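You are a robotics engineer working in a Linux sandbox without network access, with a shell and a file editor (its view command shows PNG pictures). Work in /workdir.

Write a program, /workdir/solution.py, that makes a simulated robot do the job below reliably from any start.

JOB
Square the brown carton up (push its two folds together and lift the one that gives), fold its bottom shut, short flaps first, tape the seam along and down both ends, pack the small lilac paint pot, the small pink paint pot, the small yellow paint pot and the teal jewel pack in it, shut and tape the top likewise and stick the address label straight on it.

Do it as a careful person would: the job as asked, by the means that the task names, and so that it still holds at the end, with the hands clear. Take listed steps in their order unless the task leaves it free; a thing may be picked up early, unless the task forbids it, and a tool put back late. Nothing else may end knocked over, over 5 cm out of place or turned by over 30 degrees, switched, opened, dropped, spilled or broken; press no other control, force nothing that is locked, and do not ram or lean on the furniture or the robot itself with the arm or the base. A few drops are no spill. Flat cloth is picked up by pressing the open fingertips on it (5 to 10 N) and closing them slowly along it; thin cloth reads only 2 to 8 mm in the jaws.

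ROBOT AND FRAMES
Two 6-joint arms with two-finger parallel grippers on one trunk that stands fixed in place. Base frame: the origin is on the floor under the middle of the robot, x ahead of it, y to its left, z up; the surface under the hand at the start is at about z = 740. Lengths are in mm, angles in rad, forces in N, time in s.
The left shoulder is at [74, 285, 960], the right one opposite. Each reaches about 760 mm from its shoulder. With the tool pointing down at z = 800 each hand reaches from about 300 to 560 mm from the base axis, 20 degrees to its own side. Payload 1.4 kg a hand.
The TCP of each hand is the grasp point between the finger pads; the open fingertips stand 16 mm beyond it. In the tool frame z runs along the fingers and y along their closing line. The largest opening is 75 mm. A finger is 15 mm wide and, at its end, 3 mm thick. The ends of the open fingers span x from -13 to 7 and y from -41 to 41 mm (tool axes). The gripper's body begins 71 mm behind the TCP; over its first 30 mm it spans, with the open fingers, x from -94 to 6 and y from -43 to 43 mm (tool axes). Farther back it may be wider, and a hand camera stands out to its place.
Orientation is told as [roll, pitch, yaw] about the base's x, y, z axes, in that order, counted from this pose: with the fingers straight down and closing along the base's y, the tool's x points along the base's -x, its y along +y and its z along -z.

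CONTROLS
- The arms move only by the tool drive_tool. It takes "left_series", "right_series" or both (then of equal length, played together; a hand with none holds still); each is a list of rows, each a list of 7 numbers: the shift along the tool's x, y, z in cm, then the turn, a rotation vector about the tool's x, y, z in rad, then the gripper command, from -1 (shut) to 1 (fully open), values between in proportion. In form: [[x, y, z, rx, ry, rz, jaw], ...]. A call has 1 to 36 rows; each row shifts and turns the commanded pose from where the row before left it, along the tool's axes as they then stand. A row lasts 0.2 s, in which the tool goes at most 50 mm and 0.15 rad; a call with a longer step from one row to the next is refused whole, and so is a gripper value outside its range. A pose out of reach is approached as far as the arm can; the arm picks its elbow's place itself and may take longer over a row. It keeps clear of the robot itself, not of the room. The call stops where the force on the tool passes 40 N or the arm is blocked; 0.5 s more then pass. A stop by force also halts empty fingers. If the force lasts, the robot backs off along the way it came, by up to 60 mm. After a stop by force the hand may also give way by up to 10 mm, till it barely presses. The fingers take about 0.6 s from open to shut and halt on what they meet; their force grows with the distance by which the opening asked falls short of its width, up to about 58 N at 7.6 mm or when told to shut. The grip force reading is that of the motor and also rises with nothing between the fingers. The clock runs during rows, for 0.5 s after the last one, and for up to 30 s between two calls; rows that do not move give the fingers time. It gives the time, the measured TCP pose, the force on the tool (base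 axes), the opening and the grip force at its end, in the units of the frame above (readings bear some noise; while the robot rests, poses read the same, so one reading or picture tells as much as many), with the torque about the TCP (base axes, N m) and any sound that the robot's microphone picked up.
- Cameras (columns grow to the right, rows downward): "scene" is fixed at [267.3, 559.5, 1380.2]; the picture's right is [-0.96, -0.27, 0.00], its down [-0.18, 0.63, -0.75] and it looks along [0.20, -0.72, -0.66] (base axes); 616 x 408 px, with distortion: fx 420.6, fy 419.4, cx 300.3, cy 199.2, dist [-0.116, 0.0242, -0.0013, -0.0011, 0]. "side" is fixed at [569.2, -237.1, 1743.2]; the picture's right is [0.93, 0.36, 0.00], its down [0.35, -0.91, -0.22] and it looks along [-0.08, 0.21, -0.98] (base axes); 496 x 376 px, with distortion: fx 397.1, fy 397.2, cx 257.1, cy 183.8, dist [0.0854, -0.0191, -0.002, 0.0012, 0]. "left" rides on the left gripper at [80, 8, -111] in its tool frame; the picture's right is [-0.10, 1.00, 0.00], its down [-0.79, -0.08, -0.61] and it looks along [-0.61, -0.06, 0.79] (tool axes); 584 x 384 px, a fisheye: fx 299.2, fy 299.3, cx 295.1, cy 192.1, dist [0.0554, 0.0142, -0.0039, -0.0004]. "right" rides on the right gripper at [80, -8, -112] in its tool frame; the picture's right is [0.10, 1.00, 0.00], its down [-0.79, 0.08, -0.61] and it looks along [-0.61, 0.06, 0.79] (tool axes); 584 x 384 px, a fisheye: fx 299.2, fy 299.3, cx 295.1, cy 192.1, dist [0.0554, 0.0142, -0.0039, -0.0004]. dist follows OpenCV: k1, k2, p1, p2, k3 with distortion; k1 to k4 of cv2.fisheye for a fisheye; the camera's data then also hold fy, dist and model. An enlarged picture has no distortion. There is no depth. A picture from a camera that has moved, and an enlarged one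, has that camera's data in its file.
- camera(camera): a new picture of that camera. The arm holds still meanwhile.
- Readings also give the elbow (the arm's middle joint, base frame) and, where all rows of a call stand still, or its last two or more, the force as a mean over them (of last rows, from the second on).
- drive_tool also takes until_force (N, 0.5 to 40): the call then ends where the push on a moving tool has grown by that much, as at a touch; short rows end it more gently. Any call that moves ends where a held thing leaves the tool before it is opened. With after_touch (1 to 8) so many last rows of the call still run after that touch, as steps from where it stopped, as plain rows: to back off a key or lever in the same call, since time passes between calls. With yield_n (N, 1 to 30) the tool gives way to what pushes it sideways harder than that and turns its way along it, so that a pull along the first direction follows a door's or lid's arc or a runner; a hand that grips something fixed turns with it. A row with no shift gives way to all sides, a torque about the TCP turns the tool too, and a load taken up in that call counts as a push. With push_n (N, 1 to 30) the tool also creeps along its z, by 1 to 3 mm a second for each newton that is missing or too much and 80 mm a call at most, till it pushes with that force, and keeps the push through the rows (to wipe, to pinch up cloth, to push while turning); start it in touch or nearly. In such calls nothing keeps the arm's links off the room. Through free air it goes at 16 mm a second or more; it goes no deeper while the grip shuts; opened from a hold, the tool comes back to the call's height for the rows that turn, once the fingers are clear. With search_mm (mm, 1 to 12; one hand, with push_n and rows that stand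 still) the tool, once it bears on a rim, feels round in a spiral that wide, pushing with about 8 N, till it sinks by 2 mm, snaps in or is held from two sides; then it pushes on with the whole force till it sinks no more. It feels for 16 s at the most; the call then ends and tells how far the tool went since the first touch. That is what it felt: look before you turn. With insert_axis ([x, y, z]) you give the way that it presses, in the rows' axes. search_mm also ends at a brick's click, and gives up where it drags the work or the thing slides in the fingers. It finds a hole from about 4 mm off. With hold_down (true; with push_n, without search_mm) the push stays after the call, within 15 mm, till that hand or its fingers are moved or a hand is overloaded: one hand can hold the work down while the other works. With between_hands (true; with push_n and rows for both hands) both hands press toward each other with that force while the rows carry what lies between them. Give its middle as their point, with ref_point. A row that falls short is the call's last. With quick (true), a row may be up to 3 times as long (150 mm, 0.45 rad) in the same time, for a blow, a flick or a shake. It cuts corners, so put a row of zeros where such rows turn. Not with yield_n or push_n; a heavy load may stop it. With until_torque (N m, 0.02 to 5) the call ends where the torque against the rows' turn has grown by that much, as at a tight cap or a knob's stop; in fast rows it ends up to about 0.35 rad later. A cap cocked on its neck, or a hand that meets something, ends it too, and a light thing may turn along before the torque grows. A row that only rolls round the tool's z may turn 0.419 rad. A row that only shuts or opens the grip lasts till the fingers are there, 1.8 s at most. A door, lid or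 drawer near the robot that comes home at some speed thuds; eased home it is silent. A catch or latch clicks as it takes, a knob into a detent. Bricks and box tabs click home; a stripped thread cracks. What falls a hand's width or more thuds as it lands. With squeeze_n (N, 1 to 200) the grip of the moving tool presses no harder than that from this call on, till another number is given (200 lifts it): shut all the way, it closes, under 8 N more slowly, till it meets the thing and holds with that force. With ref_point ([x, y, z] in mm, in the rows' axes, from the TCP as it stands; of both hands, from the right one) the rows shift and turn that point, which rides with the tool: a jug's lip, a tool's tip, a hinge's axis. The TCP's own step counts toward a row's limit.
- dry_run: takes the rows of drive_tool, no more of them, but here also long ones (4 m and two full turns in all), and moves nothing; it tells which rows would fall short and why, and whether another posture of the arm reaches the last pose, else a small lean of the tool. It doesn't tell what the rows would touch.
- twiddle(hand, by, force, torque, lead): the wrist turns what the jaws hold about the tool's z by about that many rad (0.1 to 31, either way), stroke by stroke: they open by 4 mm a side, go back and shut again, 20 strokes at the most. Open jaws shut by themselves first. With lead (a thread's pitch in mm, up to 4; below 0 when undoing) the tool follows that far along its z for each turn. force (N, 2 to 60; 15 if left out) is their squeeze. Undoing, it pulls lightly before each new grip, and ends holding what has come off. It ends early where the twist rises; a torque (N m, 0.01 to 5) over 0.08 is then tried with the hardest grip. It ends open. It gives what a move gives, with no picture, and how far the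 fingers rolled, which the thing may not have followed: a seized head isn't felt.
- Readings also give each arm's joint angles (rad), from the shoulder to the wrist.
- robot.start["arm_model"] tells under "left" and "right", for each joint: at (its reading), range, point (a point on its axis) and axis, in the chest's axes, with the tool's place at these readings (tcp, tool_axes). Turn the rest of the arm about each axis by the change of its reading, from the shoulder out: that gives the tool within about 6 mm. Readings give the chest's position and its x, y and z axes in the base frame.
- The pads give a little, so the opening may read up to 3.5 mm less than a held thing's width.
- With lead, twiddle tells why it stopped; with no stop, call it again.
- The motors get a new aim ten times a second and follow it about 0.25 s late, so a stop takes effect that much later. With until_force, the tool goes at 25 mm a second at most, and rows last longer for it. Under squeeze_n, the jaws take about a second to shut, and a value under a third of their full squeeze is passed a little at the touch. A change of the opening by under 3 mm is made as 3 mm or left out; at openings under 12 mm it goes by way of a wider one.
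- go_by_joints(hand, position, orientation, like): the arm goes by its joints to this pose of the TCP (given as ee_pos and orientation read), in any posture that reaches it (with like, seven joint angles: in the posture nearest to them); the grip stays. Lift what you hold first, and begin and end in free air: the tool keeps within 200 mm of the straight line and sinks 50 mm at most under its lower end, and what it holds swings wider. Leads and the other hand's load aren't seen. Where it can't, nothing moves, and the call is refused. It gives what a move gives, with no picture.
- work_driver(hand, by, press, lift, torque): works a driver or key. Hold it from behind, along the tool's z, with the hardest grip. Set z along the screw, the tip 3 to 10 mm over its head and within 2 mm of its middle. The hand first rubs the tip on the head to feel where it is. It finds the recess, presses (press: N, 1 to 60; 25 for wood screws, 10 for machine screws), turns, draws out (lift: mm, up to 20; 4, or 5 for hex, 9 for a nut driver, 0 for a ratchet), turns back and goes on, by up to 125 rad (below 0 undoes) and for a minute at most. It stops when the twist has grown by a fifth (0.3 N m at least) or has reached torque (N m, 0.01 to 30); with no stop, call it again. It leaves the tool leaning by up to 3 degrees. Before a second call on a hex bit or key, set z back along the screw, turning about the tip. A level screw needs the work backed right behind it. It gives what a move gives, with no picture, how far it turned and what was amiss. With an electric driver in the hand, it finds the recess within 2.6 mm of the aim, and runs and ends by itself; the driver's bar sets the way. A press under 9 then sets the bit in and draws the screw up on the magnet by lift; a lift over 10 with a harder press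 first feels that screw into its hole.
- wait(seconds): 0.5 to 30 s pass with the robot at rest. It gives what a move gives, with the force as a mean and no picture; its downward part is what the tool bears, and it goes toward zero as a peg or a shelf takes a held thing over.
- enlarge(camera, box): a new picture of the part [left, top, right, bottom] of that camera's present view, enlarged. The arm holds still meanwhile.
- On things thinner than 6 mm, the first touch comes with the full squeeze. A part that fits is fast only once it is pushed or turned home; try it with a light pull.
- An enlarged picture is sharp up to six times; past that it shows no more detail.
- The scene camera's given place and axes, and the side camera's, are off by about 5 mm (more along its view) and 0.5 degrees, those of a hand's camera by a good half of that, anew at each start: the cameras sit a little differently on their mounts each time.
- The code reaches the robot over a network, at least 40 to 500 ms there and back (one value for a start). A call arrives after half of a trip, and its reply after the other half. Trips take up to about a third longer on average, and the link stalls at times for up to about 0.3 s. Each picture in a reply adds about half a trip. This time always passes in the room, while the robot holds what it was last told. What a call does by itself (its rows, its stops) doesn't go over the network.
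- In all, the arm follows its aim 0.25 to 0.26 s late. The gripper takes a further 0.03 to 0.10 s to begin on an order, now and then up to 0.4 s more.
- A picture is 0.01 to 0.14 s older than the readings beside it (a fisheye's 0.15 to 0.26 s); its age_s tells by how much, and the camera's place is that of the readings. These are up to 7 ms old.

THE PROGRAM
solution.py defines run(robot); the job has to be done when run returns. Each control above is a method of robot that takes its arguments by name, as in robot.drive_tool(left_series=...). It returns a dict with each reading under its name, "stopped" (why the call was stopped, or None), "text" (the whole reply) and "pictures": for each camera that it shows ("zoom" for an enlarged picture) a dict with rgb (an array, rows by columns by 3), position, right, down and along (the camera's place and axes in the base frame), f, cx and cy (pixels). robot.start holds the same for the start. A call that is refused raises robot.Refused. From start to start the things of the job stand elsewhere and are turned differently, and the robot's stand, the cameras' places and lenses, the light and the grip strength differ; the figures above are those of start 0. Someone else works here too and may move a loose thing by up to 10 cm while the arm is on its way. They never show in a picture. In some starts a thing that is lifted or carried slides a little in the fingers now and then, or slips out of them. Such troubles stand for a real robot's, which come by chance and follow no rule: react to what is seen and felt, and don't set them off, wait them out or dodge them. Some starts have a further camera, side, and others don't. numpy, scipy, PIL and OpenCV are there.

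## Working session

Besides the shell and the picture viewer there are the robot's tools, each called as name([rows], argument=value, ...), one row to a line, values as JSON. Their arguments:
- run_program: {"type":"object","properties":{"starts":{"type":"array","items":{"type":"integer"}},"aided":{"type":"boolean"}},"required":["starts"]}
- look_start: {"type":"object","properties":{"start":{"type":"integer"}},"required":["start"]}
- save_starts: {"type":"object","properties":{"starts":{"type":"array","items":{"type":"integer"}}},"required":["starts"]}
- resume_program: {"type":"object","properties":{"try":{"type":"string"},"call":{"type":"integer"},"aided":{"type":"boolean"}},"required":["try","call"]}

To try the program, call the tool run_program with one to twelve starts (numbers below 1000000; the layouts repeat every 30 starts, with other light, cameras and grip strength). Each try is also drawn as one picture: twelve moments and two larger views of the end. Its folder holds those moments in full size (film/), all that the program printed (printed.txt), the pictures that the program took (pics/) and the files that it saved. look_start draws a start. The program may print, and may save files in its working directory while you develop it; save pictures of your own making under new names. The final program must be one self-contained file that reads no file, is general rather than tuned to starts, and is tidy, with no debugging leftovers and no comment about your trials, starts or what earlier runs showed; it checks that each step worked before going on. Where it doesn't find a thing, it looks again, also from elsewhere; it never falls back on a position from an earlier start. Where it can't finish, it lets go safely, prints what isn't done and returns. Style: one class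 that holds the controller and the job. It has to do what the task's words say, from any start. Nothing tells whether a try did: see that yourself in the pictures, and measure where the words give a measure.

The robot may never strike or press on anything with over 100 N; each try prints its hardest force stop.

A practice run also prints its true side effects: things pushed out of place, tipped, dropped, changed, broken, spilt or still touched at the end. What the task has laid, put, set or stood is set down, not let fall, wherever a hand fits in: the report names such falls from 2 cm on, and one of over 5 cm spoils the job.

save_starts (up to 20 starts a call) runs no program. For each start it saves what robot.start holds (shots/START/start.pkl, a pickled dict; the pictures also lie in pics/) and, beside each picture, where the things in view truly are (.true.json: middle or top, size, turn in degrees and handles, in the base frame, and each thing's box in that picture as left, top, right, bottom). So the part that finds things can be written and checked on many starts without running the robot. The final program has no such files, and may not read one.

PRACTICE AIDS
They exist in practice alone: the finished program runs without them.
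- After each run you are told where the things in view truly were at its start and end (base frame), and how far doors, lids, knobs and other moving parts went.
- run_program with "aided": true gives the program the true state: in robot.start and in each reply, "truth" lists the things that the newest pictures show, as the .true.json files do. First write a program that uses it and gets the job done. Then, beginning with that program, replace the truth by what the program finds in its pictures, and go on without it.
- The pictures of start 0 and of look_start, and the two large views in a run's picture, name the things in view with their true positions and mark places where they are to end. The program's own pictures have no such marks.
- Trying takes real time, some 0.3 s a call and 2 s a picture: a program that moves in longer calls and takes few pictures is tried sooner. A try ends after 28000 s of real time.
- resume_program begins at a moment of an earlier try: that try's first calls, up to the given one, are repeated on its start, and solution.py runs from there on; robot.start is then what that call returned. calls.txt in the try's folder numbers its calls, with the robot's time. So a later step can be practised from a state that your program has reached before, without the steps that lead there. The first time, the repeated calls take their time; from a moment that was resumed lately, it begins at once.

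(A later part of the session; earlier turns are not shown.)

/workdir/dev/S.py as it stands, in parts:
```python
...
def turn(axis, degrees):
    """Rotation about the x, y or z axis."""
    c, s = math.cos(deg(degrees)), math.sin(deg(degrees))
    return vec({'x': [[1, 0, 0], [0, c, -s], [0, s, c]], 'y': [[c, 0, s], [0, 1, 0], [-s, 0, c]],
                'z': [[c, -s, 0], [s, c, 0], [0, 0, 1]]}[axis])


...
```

View /workdir/runs/085_start24/film.png

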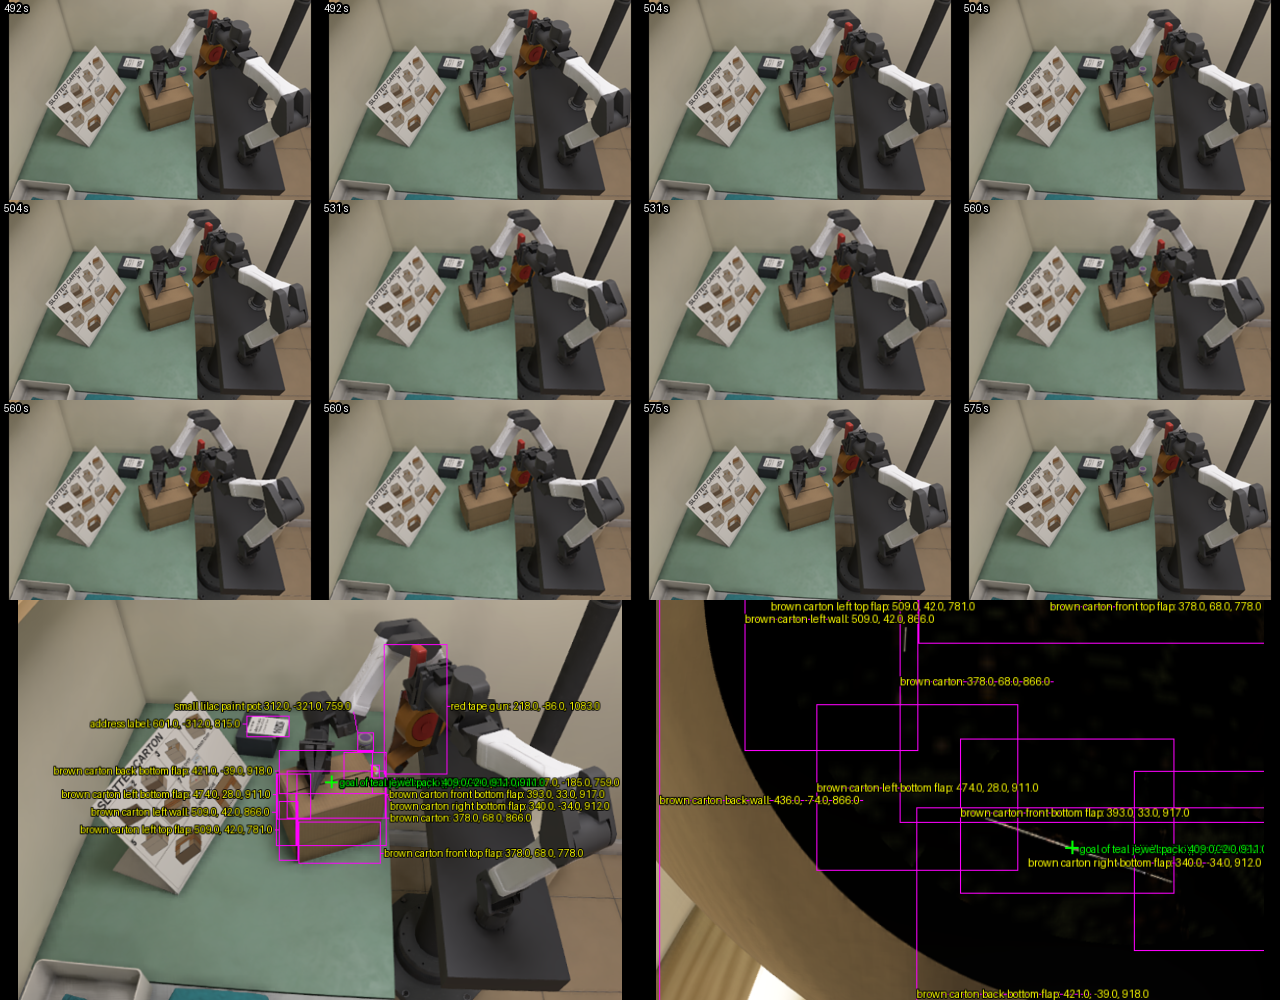

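```bash
cd /workdir; ls; wc -l src/*.py; cat x/e6.py; cat x/e7.py | head -60; cat x/e2.py; cat dev/tail.py
```

```text
__pycache__
build.sh
dev
log.txt
pics
runs
shots
solution.py
src
start0
v
x
   274 src/a_math.py
    76 src/b_const.py
   300 src/b_see.py
   281 src/c_motion.py
   190 src/d_calib.py
   143 src/e_find.py
   118 src/f_plan.py
   175 src/g_goods.py
   148 src/h_erect.py
   130 src/i_fold.py
   244 src/j_tape.py
   112 src/k_pack.py
    72 src/l_label.py
    53 src/m_job.py
     4 src/z_run.py
  2320 total
class Stop(BaseException): pass
def trial(s, legs, y=0, twist=0, press=6, hold=4, lean_=0, z0=0, z1=0, st=5):
    c = s.places['carton']; G = turn('z', c.yaw); ct = s.contact['left']
    def mod(w, f=1):
        R = turn('z', twist) @ G @ turn('y', lean_) @ G.T @ w.R; return w._replace(p=w.p + w.R @ ct - R @ ct + G[:, 1] * y, R=R, force=w.force * f)
    s.move(left=shifted(mod(legs[1][1]), z0 * UP), step=18); s.settle('left'); s.heard = ''
    s.move(left=shifted(mod(legs[2][0], press / 4), z0 * UP), step=5, hold=hold); F = (vec(s.reply['left_ft_force']) @ G).round(); l1 = s.roller_lag()
    p, R = s.pose('left'); cc, yaw = boxT(s); Gt = turn('z', c.yaw + wrap(yaw - c.yaw, 180)); at = (p + R @ ct - cc) @ Gt; A = Gt.T @ R @ s.gun_grip[1].T
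    s.move(left=shifted(mod(legs[3][0], press / 4), z1 * UP), step=st, hold=1)
    log(f'#{s.n} TRIAL y{y} tw{twist} p{press} z{z0},{z1} st{st}: at', at[:2].round(), 'twist %.1f' % np.degrees(A[0, 2]), 'F', F, 'lagz %.0f' % s.roller_lag()[2], 'z %.0f w %.1f' % (at[2] - 7.7, s.width('left')), 'RIP' if 'rip' in s.heard else '-')
    got = 'rip' in s.heard; s.heard = ''; s.move(left=shifted(mod(legs[1][1]), 75 * UP - 15 * G[:, 0]), step=8, hold=2); p, R = s.pose('left'); zoom(s, 'scene', p + R @ ct, 40)
    log('      pulled', s.roller_lag(), s.heard)
    if 'rip' in s.heard or got: raise Stop
def trials(s, legs):
    for k in TRIALS: trial(s, legs, **k)
    raise Stop
def run(robot):
    s = again(robot)
    def start_tape(legs):
        del s.start_tape; s.legs = legs; s.save('before tape'); trials(s, legs)
    with contextlib.suppress(Stop):
        if hasattr(s, 'legs'): trials(s, s.legs)
        s.start_tape = start_tape; s.close(s.turning(), 50)
class Stop(BaseException): pass
def trial(s, legs, y=0, twist=0, press=6, hold=4, lean_=0, z0=0, z1=0, st=5):
    c = s.places['carton']; G = turn('z', c.yaw); ct = s.contact['left']
    def mod(w, f=1):
        R = turn('z', twist) @ G @ turn('y', lean_) @ G.T @ w.R; return w._replace(p=w.p + w.R @ ct - R @ ct + G[:, 1] * y, R=R, force=w.force * f)
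    s.move(left=shifted(mod(legs[1][1]), z0 * UP), step=18); s.settle('left'); s.heard = ''
    s.move(left=shifted(mod(legs[2][0], press / 4), z0 * UP), step=5, hold=hold); F = (vec(s.reply['left_ft_force']) @ G).round(); l1 = s.roller_lag()
    p, R = s.pose('left'); cc, yaw = boxT(s); Gt = turn('z', c.yaw + wrap(yaw - c.yaw, 180)); at = (p + R @ ct - cc) @ Gt; A = Gt.T @ R @ s.gun_grip[1].T
    s.move(left=shifted(mod(legs[3][0], press / 4), z1 * UP), step=st, hold=1)
    log(f'#{s.n} TRIAL y{y} tw{twist} p{press} z{z0},{z1} st{st}: at', at[:2].round(), 'twist %.1f' % np.degrees(A[0, 2]), 'F', F, 'lagz %.0f' % s.roller_lag()[2], 'z %.0f w %.1f' % (at[2] - 7.7, s.width('left')), 'RIP' if 'rip' in s.heard else '-')
    got = 'rip' in s.heard; s.heard = ''; s.move(left=shifted(mod(legs[1][1]), 75 * UP - 15 * G[:, 0]), step=8, hold=2); p, R = s.pose('left'); zoom(s, 'scene', p + R @ ct, 40)
    log('      pulled', s.roller_lag(), s.heard)
    if 'rip' in s.heard or got: raise Stop
def trials(s, legs):
    for k in TRIALS: trial(s, legs, **k)
    raise Stop
def run(robot):
    s = again(robot)
    def start_tape(legs):
        del s.start_tape; s.legs = legs; s.save('before tape'); trials(s, legs)
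    with contextlib.suppress(Stop):
        if hasattr(s, 'legs'): trials(s, s.legs)
        s.start_tape = start_tape; s.close(s.turning(), 50)
TRIALS=[dict(press=7,z0=-14),dict(press=7,z0=16,z1=12),dict(press=7,z1=12),dict(press=7,st=12),dict(press=5.5),dict(press=5),dict(press=4.5),dict(press=4)]
def run(robot):
    s=Dev(robot); spying(s); carry_on(s)


# ================================================================ DEV ONLY
import pickle, re, sys, os, time, traceback
np.set_printoptions(precision=1, suppress=True, linewidth=170)
LOG = open('log.txt', 'a')
def log(*a): print(*a, file=LOG, flush=True)
class Dev(Packer):
    n = 0; T = {}; verbose = False
    def call(s, control, **k):
        r = super().call(control, **k); s.n += 1
        s.T = dict(s.T, **{t['name']: t for t in r.get('truth', [])}); s.fresh = {t['name']: t for t in r.get('truth', [])}
        if 'left_ee_pos' in r:
            notes = [l for l in r['text'].split('\n') if l.strip() and not re.match(r'(t:|left_|right_|chest|left joints|right joints|pictures|hardest|stops so)', l)]
            if notes or r['stopped']: log(f'#{s.n} note:', repr(r['stopped']), *notes)
        return r
    def move(s, left=None, right=None, **k):
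        st = super().move(left, right, **k)
        if s.verbose: s.report(*[h for h, w in zip(HANDS, (left, right)) if w is not None])
        return st
    def look(s, name):
        v = super().look(name); os.makedirs('views', exist_ok=True); keep(f'views/{s.n:03d}_{name}', (v, s.fresh)); return v
    def report(s, *hands):
        for h in hands:
            p, R = s.pose(h); log(f'#{s.n}', h[0], 'at', p, 'err', p - s.goal[h].p, 'rot', np.degrees(rot_vector(R @ s.goal[h].R.T)), 'F', vec(s.reply.get(h + '_mean force', s.reply[h + '_ft_force'])), 'w', s.width(h))
    def save(s, name=''):
        d = {k: v for k, v in s.__dict__.items() if k not in ('robot', 'reply', 'spy', 'move')}
        pickle.dump(pack(d), open(f'st_{s.n}.pkl', 'wb')); log('== saved', name, 'at call', s.n, 't', s.reply['t'])
    def restore(s, run, n): s.__dict__.update(unpack(pickle.load(open(f'/workdir/runs/{run}/st_{n}.pkl', 'rb'))))
    def bl(s, *a):
        T = getattr(s, 'fresh', {}); o = ''
        for n, t in sorted(T.items(), key=lambda x: x[0].split()[::-1]):
            if 'now' in t and abs(t['now']) > 1.5 and not (n.endswith('wall') and abs(t['now'] - 90) < 3): o += ' ' + ''.join(w[0] for w in n.split()[2:]).rstrip('f') + '=%d' % t['now']
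        t = T.get('brown carton inside'); c = T.get('brown carton')
        log(f'#{s.n}', *a, 'T:', o, t and (t['top'], t['yaw']), c and c.get('tilt'))
def pack(x):
    if isinstance(x, tuple) and hasattr(x, '_fields'): return ('__nt__', type(x).__name__, [pack(v) for v in x])
    if isinstance(x, dict): return {k: pack(v) for k, v in x.items()}
    if isinstance(x, (list, tuple)): return type(x)(pack(v) for v in x)
    return x
def unpack(x):
    if isinstance(x, tuple) and len(x) == 3 and isinstance(x[0], str) and x[0] == '__nt__': return globals()[x[1]](*[unpack(v) for v in x[2]])
    if isinstance(x, dict): return {k: unpack(v) for k, v in x.items()}
    if isinstance(x, (list, tuple)): return type(x)(unpack(v) for v in x)
    return x
def keep(name, x): pickle.dump(pack(x), open(name + '.pkl', 'wb'))
def fetch(f): return unpack(pickle.load(open(f, 'rb')))
def resume(robot, run=None, n=0):
    s = Dev.__new__(Dev); s.robot = robot; s.reply = robot.start
    s.contact = dict.fromkeys(HANDS, 10 * UP); s.cargo = dict.fromkeys(HANDS); s.things = {}
    if run: s.restore(run, n); return s
    shots, s.mount, s.T, s.fixed = fetch('/workdir/runs/040_start24/shots.pkl'); s.error, s.clear = fetch('/workdir/v/err24.pkl')
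    s.command, s.bias, s.load, s.n = {}, {}, dict.fromkeys(HANDS), n; s.goal = {h: Way(jaw=robot.start[h + '_width']) for h in HANDS}
    for h in HANDS:
        s.call('go_by_joints', hand=h, position=s.reply[h + '_ee_pos'], orientation=s.reply[h + '_orientation'])
    for h in HANDS: s.adopt(h)
    return s
def zoom(s, name, P, w=80):
    v = s.__dict__.setdefault('fx', {}).get(name) if name in s.fixed else None
    if v is None: v = s.fx[name] = s.look(name)
    hh, ww = v.rgb.shape[:2]; u, t = project(v, P); u = np.clip(u, w, ww - w); t = np.clip(t, w * hh / ww, hh - w * hh / ww)
    return s.call('enlarge', camera=name, box=[int(u - w), int(t - w * hh / ww), int(u + w), int(t + w * hh / ww)])['pictures']['zoom']
def boxT(s):
    t = s.T.get('brown carton inside'); return vec(t['top']), t['yaw']
def marg(h, ways): return min(inverse(h, w[0], w[1])[1] for w in ways)
def peek(s, hand, P, d, az, tilt, roll=0):
    "hand pose whose camera has P a little above its picture centre, d away"
    R = aim(az, tilt, roll); o, A = s.mount[hand]
    return Way(vec(P) - R @ (A @ unit(vec(0, -.3, 1))) * d - R @ o, R, OPEN)
def ortho(v, o, G, x0, x1, y0, y1, z, k=.5):
    "plane z of frame (o,G); x to the right, y up; ticks every 10/50"
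    im = lookup(v.rgb, project(v, grid(o + G @ vec(x0, y1, z), G[:, 0] * k, -G[:, 1] * k, (x1 - x0) / k, (y1 - y0) / k)), cv2.INTER_CUBIC).copy()
    for x in range(-(-x0 // 10) * 10, x1, 10):
        for y in range(-(-y0 // 10) * 10, y1, 10):
            cv2.circle(im, (int((x - x0) / k), int((y1 - y) / k)), 1 if x % 50 == 0 and y % 50 == 0 else 0, (255, 255, 0), -1)
        if x % 50 == 0: cv2.putText(im, str(x), (int((x - x0) / k) - 8, 10), 0, .33, (255, 255, 255))
    for y in range(-(-y0 // 50) * 50, y1, 50): cv2.putText(im, str(y), (0, int((y1 - y) / k) + 3), 0, .33, (255, 255, 255))
    return im
def show(ims, cols=2, name='a'):
    h, w = max(i.shape[0] for i in ims), max(i.shape[1] for i in ims); W = np.zeros((h * -(-len(ims) // cols), w * cols, 3), np.uint8)
    for k, i in enumerate(ims): W[k // cols * h:k // cols * h + i.shape[0], k % cols * w:k % cols * w + i.shape[1]] = i if i.ndim == 3 else i[..., None]
    cv2.imwrite(f'/workdir/v/{name}.png', W[:, :, ::-1])
def truth_of(T, name):
    try:
        if name == 'tape gun':
            t = T['red tape gun']; return vec(t['centre']) + turn('z', t['yaw']) @ vec(141.5, -50, 0), t['yaw']
        if name == 'label': t = T['address label']; return vec(t['centre']), t['yaw'] + 90
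        if name == 'blank': t = T['brown carton']; return vec(t['centre']), t['yaw'] + 180
        if name == 'carton': t = T['brown carton inside']; return vec(t['top']), t['yaw']
        t = [v for k, v in T.items() if k.endswith(name.replace(' pot', ' paint pot'))][0]; return vec(t['centre']), t['yaw']
    except Exception: return None
def brief(a):
    if isinstance(a, Place): return '(%.0f %.0f %.0f°)' % (*a.at[:2], a.yaw)
    if isinstance(a, (float, np.floating)): return '%.0f' % a
    return str(a) if isinstance(a, (str, int)) else None
def traced(name):
    f = getattr(Packer, name)
    def g(s, *a, **k):
        s.depth = getattr(s, 'depth', 0) + 1; log(f'#{s.n} t{s.reply["t"]:.0f}', '>' * s.depth, name, *filter(None, map(brief, a)))
        try: r = f(s, *a, **k)
        finally: s.depth -= 1
        if name == 'choose_station': log('    station', brief(r[0]), 'stay' if r[0] is s.places[a[0]] else '' if r[1] is r[0] else 'via ' + brief(r[1]))
        return r
    setattr(Dev, name, g)
def _note(s, name, p):
    if p.doubt is not None and sys._getframe(1).f_code.co_name in ('locate', 'approach', 'seek', 'map_table', 'tell_apart'):
        t = truth_of(getattr(s, 'fresh', {}), name)
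        log(f'#{s.n}   saw', name, brief(p), vec(p.shape).round() if len(p.shape) else '', 'm%.2f' % p.match, *(('err', (p.at - t[0])[:2], '%.1f°' % wrap(p.yaw - t[1], 180) * ('pot' not in name)) if t else ()))
        if name in ('blank', 'carton'): s.bl()
    return Packer.note(s, name, p)
Dev.note = _note
def _follow(s, plan, leg, hands=HANDS, **k):
    st = Packer.follow(s, plan, leg, hands, **k)
    if s.verbose is not None: log(f'#{s.n}   leg', leg, *[f'{h[0]} err {(s.pose(h)[0] - s.goal[h].p).round()} F {vec(s.reply[h + "_ft_force"]).round()} w{s.width(h):.0f}' for h in plan if h in hands], st or '')
    if getattr(s, 'spy', None): s.spy()
    return st
Dev.follow = _follow
for _n in ('choose_station relocate take convey seek inspect slide_blank open_blank tip_up swing_gun grasp_gun bring fold_shorts fold_longs fetch_gun regrip_gun lay_gun tape tape_seam flip pack put_in lower_into withdraw set_down stick_label peel return_gun close').split():
    if hasattr(Packer, _n): traced(_n)
def attempt(s, *steps):
    for step in steps:
        name, *a = step if isinstance(step, tuple) else (step,)
        try: getattr(s, name)(*a); s.depth = 0; s.save(name)
        except Exception as e:
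            log(traceback.format_exc()[-900:]); print('FAILED', name, repr(e)); return False
    return True
def started(robot):
    s = Dev(robot); s.prepare(); s.save('mapped'); return s
def _map(s, shots):
    keep('shots', (shots, s.mount, s.T, s.fixed)); Packer.map_table(s, shots)
Dev.map_table = _map
def again(robot):
    "resume from the newest state saved on this start at this moment"
    import glob
    start = re.search(r'_start(\d+)', os.getcwd()).group(1)
    for f in sorted(glob.glob(f'/workdir/runs/*_start{start}/log.txt'), reverse=True):
        for n, t in re.findall(r'== saved .* at call (\d+) t ([\d.]+)', open(f).read()):
            if -.15 < robot.start['t'] - float(t) < 6:
                s = resume(robot, f.split('/')[-2], int(n)); [s.__dict__.setdefault(k, v) for k, v in dict(gun_rest=None, held=None, label_azimuth=None).items()]; s.depth = 0; s.packed = list(s.packed); log('resumed', f, n)
                return s
    raise RuntimeError(f'no state at t {robot.start["t"]}')
def _persist(s, what, step, tries=3):
    def logged():
        try: step()
        except Exception as e:
            log('!! TROUBLE', what, repr(e)[:200], [(f.name, f.lineno) for f in traceback.extract_tb(e.__traceback__) if f.name not in ('g', 'logged', '<lambda>')][-6:]); raise
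    if what in getattr(s, 'done', ()): return True
    if getattr(s, 'stop_after', None) in getattr(s, 'done', ()): return True
    ok = Packer.persist(s, what, logged, tries); s.depth = 0
    if ok and 'clear' not in what: s.done = [*getattr(s, 'done', ()), what]; s.save(what.split()[0] + ' ' + what.split()[-1])
    return ok
Dev.persist = _persist
def _saving(name):
    f = getattr(Dev, name)
    def g(s, *a, **k):
        r = f(s, *a, **k); d = s.depth; s.save(name); s.depth = d; return r
    setattr(Dev, name, g)
for _n in ('fold_shorts', 'fold_longs'): _saving(_n)
STEPS = ['find the things', 'square the carton up', 'shut and tape the bottom', 'turn the carton over', 'pack the goods', 'shut and tape the top', 'stick the label on', 'put the tape gun back']
def carry_on(s, first=None, last=None):
    "first, last: indices into STEPS"
    if first is not None: s.done = STEPS[:first]
    s.stop_after = None if last is None else STEPS[last]; s.work()
def spying(s):
    def spy():
        f = [x.name for x in traceback.extract_stack()]
        if not {'take', 'relocate', 'slide_blank'} & set(f): s.call('camera', camera='side' if 'side' in s.fixed and {'tape_seam', 'put_in'} & set(f) else 'scene'); s.bl()
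    s.spy = spy
def _feel(s):
    Packer.feel_gun(s); t = s.fresh.get('red tape gun'); (p, R), (g, A) = s.pose('left'), s.gun_grip
    log(f'#{s.n}   grip', g, 'turned', np.degrees(rot_vector(A @ aim(180, 0).T)), *(('centre err', (p + R @ A.T @ (vec(-141.5, 50, 769) - g) - vec(t['centre']))) if t else ()))
Dev.feel_gun = _feel
def inside(s):
    t = s.T['brown carton inside']; c, y = vec(t['top']), t['yaw']; Y = s.places['carton'].yaw
    log('   inside', *[f'{n.split()[0]} {((r[0] - c * (1, 1, 0)) @ turn("z", Y + wrap(y - Y, 180))).round()}' + (' %d°' % wrap(r[1] - y, 180)) * ('jewel' in n) for n in s.packed for r in [truth_of(s.T, n)] if r])
def _put(s, *a, f=Dev.put_in):
    f(s, *a)
    if not hasattr(s, 'out'):
        with contextlib.suppress(Exception): inside(s)
        if len(s.packed) != 2: s.save('put')
Dev.put_in = _put
def rolling_log(s):
    "log the roller in the true carton's frame after each move of the left hand while it tapes"
    def move(left=None, right=None, **k):
        st = Dev.move(s, left, right, **k); f = [x.name for x in traceback.extract_stack()]
        if left is not None and 'tape_seam' in f and 'approach' not in f and 'travel' not in f:
            if getattr(s, 'zooming', 0): zoom(s, s.zooming, s.pose('left')[0] + s.pose('left')[1] @ s.contact['left'], 50)
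            p, R = s.pose('left'); c, yaw = boxT(s); G = turn('z', s.places['carton'].yaw + wrap(yaw - s.places['carton'].yaw, 180)); top = s.places['carton'].shape[0] + 1.7
            A = G.T @ R @ s.gun_grip[1].T
            log(f'#{s.n}     roller', (p + R @ s.contact['left'] - vec(c[0], c[1], top)) @ G, 'lag', s.roller_lag(), 'lean %.0f axis' % math.degrees(math.atan2(-A[0, 0], -A[2, 0])), np.degrees(A[[0, 2], 2]), 'F', (vec(s.reply['left_ft_force']) @ G).round())
        return st
    s.move = move
```

```bash
cd /workdir; cat src/j_tape.py
```

```text
    # ------------------------------------------------------------ the tape gun
    # It lies with its handle toward the robot, but tapes only when held with the hand turned half round.
    # So it is first swung round on the table, to a rest where the hand can take it either way.

    @staticmethod
    def gripping(hand, azimuth, tilt):
        way = Way(HANDLE + vec(min(tilt, 0) * 1.5, 0, 0), aim(azimuth, tilt), 55, STILL)
        return [shifted(way, 75 * UP)], [shifted(way, 35 * UP)], [way]

    def hold_gun(self, p, R):
        """Note the left hand's pose in the frame of the gun that it holds."""
        self.gun_grip = p, R
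        self.load['left'] = 4.3, (vec(-127, 33, 765) - p) @ R
        self.contact['left'] = (ROLLER - p) @ R
        self.cargo['left'] = gun_cargo(p, R)

    def holds_gun(self):
        """Whether the left hand still has it; if not, the hand makes way and the gun is looked for."""
        if 18 < self.width('left') < 27:
            return True
        self.drop_gun(self.gun_under_hand())
        self.inspect('tape gun', ['left'])
        return False

    def gun_under_hand(self):
        (p, R), (grip, axes) = self.pose('left'), self.gun_grip
        yaw = bearing(R @ axes[0])
        return Place((p - turn('z', yaw) @ grip) * (1, 1, 0), yaw)

    def drop_gun(self, place):
        self.load['left'], self.cargo['left'], self.contact['left'] = None, None, 10 * UP
        self.gun_grip = GUN_GRIP
        self.move(left=Way(force=STILL), hold=1)
        self.grip('left', 55)
        self.note('tape gun', place)
        self.move(left=shifted(self.goal['left'], 75 * UP), step=15)

    def grasp_gun(self, recipe, styles):
        """Take the gun by its handle and lift it a little; False if it does not come."""
        plan = self.approach('tape gun', {'left': (recipe, styles)})
        self.follow(plan, 1, step=15)
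        self.settle('left')
        self.follow(plan, 2, step=6)
        self.settle('left', tries=1)
        self.grip('left', 0, squeeze_n=200)
        place, (p, R) = self.forget('tape gun'), self.pose('left')
        G, planned = turn('z', place.yaw), plan['left'][2][0]
        self.hold_gun(((p - place.at) @ G) * (1, 0, 1) + HANDLE * (0, 1, 0), G.T @ planned.R)
        if 18 < self.width('left') < 27:
            self.move(left=shifted(self.goal['left'], 22 * UP), step=6, hold=2)
        return self.holds_gun()

    def lay_gun(self, place):
        way = carried(place, [Way(*self.gun_grip, 0, STILL)])[0]
        if norm(self.goal['left'].p - way.p) > 30:
            self.travel(left=shifted(way, 60 * UP))
        if self.holds_gun():
            self.move(left=[shifted(way, 22 * UP), shifted(way, 4 * UP)], step=8)
            self.settle('left', tries=1)
            self.goal['left'] = way
            self.drop_gun(place)

    def swing_gun(self, station):
        def carrying(hand, *style):
            legs = self.gripping(hand, *style)
            return (*legs, towed(legs[2][0], self.places['tape gun'], station))

        start = self.places['tape gun']
        if self.grasp_gun(carrying, [(0, tilt) for tilt in GUN_TILTS]):
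            way = Way(self.gun_grip[0] + 22 * UP, self.gun_grip[1], 0, STILL)
            ways = carried(start, towed(way, start, station))
            for part in (ways[1:3], ways[3:]):
                self.move(left=part, step=14, swing=.07)
                if not self.holds_gun():
                    return
            self.lay_gun(station)
            self.locate('tape gun', ['left'])

    def fetch_gun(self):
        """Take the gun with the hand turned half round."""
        either = [{'left': (self.gripping, styles)} for styles in ([(180, 6)], [(0, tilt) for tilt in GUN_TILTS])]
        feet = vec([(-230, 33, 0), (-105, 90, 0), (-105, 20, 0), (-45, 20, 0)])
        yaw = 70 + self.table.yaw / 3
        ideal = Place(vec(310, 290 + self.table.yaw, 0) - turn('z', yaw) @ HANDLE * (1, 1, 0), yaw)
        for _ in range(4):
            self.position('tape gun', self.swing_gun, ideal, range(-24, 17, 8), either, feet)
            self.gun_rest = self.places['tape gun']
            if self.grasp_gun(self.gripping, [(180, 6)]):
                return
        raise Trouble('the tape gun does not come up')

    def return_gun(self):
        """Put the gun back as it lay at first."""
        for _ in range(4):
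            now = self.inspect('tape gun', ['left'])
            if norm(now.at - self.gun_home.at) < 20 and abs(now.yaw - self.gun_home.yaw) < 8:
                return
            self.swing_gun(self.gun_home)
        raise Trouble('the tape gun is not back in its place')

    def feel_gun(self):
        """Measure how the gun sits in the hand."""
        (p, R), (grip, axes) = self.pose('left'), self.gun_grip
        views = [view._replace(at=grip + axes @ R.T @ (view.at - p), R=axes @ R.T @ view.R)
                 for view in map(self.look, ('left', *self.fixed))]
        place = max((fit(views, held_gun, Place(STILL, 0, (pitch, 0)), (3, .5, 3, 3), 8) for pitch in (0, -8, 8, 16, 24)),
                    key=lambda place: place.match)
        if place.match > .3:
            swung = turn('z', place.yaw) @ turn('y', place.shape[0])
            origin = place.at + turn('z', place.yaw) @ (HANDLE + place.shape[1] * UP) - swung @ HANDLE
            self.hold_gun((grip - origin) @ swung, swung.T @ axes)

    # ------------------------------------------------------------ taping

    def rolling(self, hand, drift=0):
        """The gun's roller goes up the near wall, along the seam and down the far wall, where the blade cuts.

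        The drift allows for the carton's moving to the right while its flaps are pressed down.
        """
        top, (grip, axes) = self.places['carton'].shape[0] + 1.7, self.gun_grip
        cargo = gun_cargo(grip, axes)

        def roller(x, z, tilt, ahead=0, down=0):
            G = turn('y', tilt) @ vec([0, -1, 0], [0, 0, 1], [-1, 0, 0])
            return Way(vec(x, -drift, top + z) + G @ (grip - ROLLER), G @ axes, 0, vec(ahead, 0, -down), cargo)

        return ([roller(-160, 75, 0)], [roller(-150, 21, 0), roller(-140, -57, 0)], [roller(-126, -57, 0, 4)],
                [roller(-126, -24, 0, 4)], [roller(-126, -5, 0, 1.5), roller(-125, 14, 3, .5), roller(-106, 16, 8, .5)],
                [roller(-100, 12, 10, .5, 4), roller(-70, 12, 10, .5, 10), roller(-50, 12, 10, .5, 12)],
                [roller(92, 12, 10, .5, 12)],
                [roller(102, 12, 42, .5, 4), roller(118, 12, 44, .5, 1.5), roller(134, 4, 46), roller(134, -20, 52)],
                [roller(125, -24, 54, -2), roller(125, -75, 58, -3.5)],
                [roller(x, -75, tilt, -3.5) for x, tilt in ((125, 45), (127, 35), (132, 25))],
                [roller(137, -72, 30), roller(160, -55, 35), roller(150, 41, 25)])

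    def barring(self, hand, azimuth):
        """The shut right fingers lie across both long flaps: first ahead of the roller, then behind it."""
        top = self.places['carton'].shape[0] + 1.7

        def bar(x, angle, force=0, lift=0, back=0):
            R = aim(azimuth, np.interp(angle, (45, 90), (78, 86)))
            across = np.interp(angle, (45, 90), (37, 25)) / math.sin(deg(azimuth)) - back
            point = vec(x, 0, top + FLAP * math.cos(deg(angle)) + lift) + across * heading(azimuth)
            return Way(point - R @ vec(7, 0, 16), R, 0, -force * UP)

        def leave(x):
            return [bar(x, 90), bar(x, 90, lift=20), bar(x, 90, lift=45, back=90)]

        return ([bar(48, 45, lift=55)], [bar(48, 45, lift=18)], [bar(48, a, np.interp(a, (45, 90), (3, 18))) for a in (45, 58, 68, 78, 90)],
                leave(48), [bar(-45, 90, lift=45, back=90), bar(-45, 90, lift=22), bar(-45, 90, 15)], leave(-45))

    def taping(self, drift=22):
        return {'left': (self.rolling, [(drift,)]), 'right': (self.barring, [(73,), (68,), (64,), (81,)])}

    def roller_lag(self):
        """By how much the roller falls short of its goal, in the carton's axes."""
        (p, R), goal = self.pose('left'), self.goal['left']
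        return (goal.p - p + (goal.R - R) @ self.contact['left']) @ turn('z', self.places['carton'].yaw)

    def start_tape(self, legs):
        """Press the tape's end on the near wall and roll it up over the edge; False if it does not take."""
        for press in (1, 1.5, 2):
            self.move(left=legs[1][press > 1:], step=18)
            self.settle('left')
            self.heard = ''
            for way, hold in zip(legs[2] + legs[3], (4, 1)):
                self.move(left=way._replace(force=way.force * (press, press, 1)), step=5, hold=hold)
            if 'rip' in self.heard:
                break
            self.move(left=shifted(legs[1][1], 27 * UP))
        else:
            return False
        self.round_edge(legs[4], 1)
        return True

    def round_edge(self, ways, sense):
        """Take the roller up (1) or down (-1) round an edge of the carton, and see that it gets there."""
        self.move(left=ways, step=6, hold=2)
        for _ in range(6):
            if self.roller_lag()[2] * sense < 7:
                return
            push = sense * UP - min(sense, 0) * .7 * heading(self.places['carton'].yaw)
            self.move(left=Way(force=self.goal['left'].force + .8 * push), hold=2)
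        raise Trouble('the roller does not get round the edge')

    def tape_seam(self):
        """One run of the gun; False if the tape did not take on the near wall."""
        self.stand_by('right')
        self.travel(hold=4, left=carried(self.places['carton'], self.rolling('left')[0])[0])
        if not self.holds_gun():
            return False
        self.feel_gun()
        plan, place = self.approach('carton', self.taping(0)), self.places['carton']
        gun, bar = (functools.partial(self.follow, hands=[h]) for h in HANDS)
        bar(plan, 1, step=15)
        self.settle('right', tries=1)
        bar(plan, 2, step=7, hold=4)
        self.note('carton', place._replace(shape=(place.shape[0], 90, 90, 90, 90, 90)))
        now = self.track(self.pictures_of(self.middle('carton')), 'carton')
        if now:
            plan = self.moved_along(plan, place, self.note('carton', now))
        if not self.start_tape(plan['left']):
            gun(plan, 0)
            self.move(right=plan['right'][2][::-1] + plan['right'][1] + plan['right'][0], step=9)
            self.expect(90, 47)
            return False
        gun(plan, 5, step=5)
        bar(plan, 3, step=15)
        gun(plan, 6, step=8)
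        bar(plan, 4, step=12, hold=1)
        self.round_edge(plan['left'][7], -1)
        gun(plan, 8, step=5, hold=1)
        for press in (1, 1.4, 2):
            self.move(left=[way._replace(force=way.force * press) for way in plan['left'][9]], step=5, hold=2)
            if 'snap' in self.heard:
                break
        else:
            raise Trouble('the tape is not cut')
        gun(plan, 10, step=10)
        bar(plan, 5, step=15)
        return True

    def tape(self):
        for _ in range(4):
            if self.cargo['left'] is None:
                self.set_up(28, range(-12, 19, 6), [self.taping()])
                self.fetch_gun()
            if self.tape_seam():
                self.stand_by('right')
                self.lay_gun(self.gun_rest)
                if min(self.inspect('carton').shape[2::2]) > 75:
                    return
                raise Trouble('the taped flaps have come up again')
        raise Trouble('the tape does not take')

    def close(self, later, sweep=0):
        """Fold and tape the end that is up, at a place that also suits the task that follows."""
        if max(self.places['carton'].shape[2::2]) < 30:
            self.fold_shorts()
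        if min(self.places['carton'].shape[2::2]) < 30:
            self.fold_longs([self.taping(), later], sweep)
        if min(self.places['carton'].shape[2::2]) < 75:
            self.tape()
```

```bash
cd /workdir; python3 - <<'E'
s=open('x/e6.py').read()
s=s.replace("z0=0, z1=0, st=5):","z0=0, z1=0, st=5, side=0):").replace("G @ turn('y', lean_) @ G.T","G @ turn('x', side) @ turn('y', lean_) @ G.T").replace("st{st}:","st{st} side{side}:")
open('x/e6.py','w').write(s)
open('x/e7.py','w').write(s+"TRIALS=[dict(press=6,y=-8),dict(press=6,y=-18),dict(press=6,side=6),dict(press=6,side=-6),dict(press=11,hold=8),dict(press=16,hold=8)]\n")
E
./build.sh x/e7.py; cat build.sh
```

```text
#!/bin/bash
# build.sh [experiment.py] : solution.py = src/* (+ dev tail + experiment); dev/S.py = importable copy
cd /workdir
cat src/[a-y]_*.py dev/tail.py > dev/S.py
if [ -n "$1" ]; then cat dev/S.py "$1" > solution.py; else cat src/[a-z]_*.py > solution.py; fi
python3 -m py_compile solution.py
```

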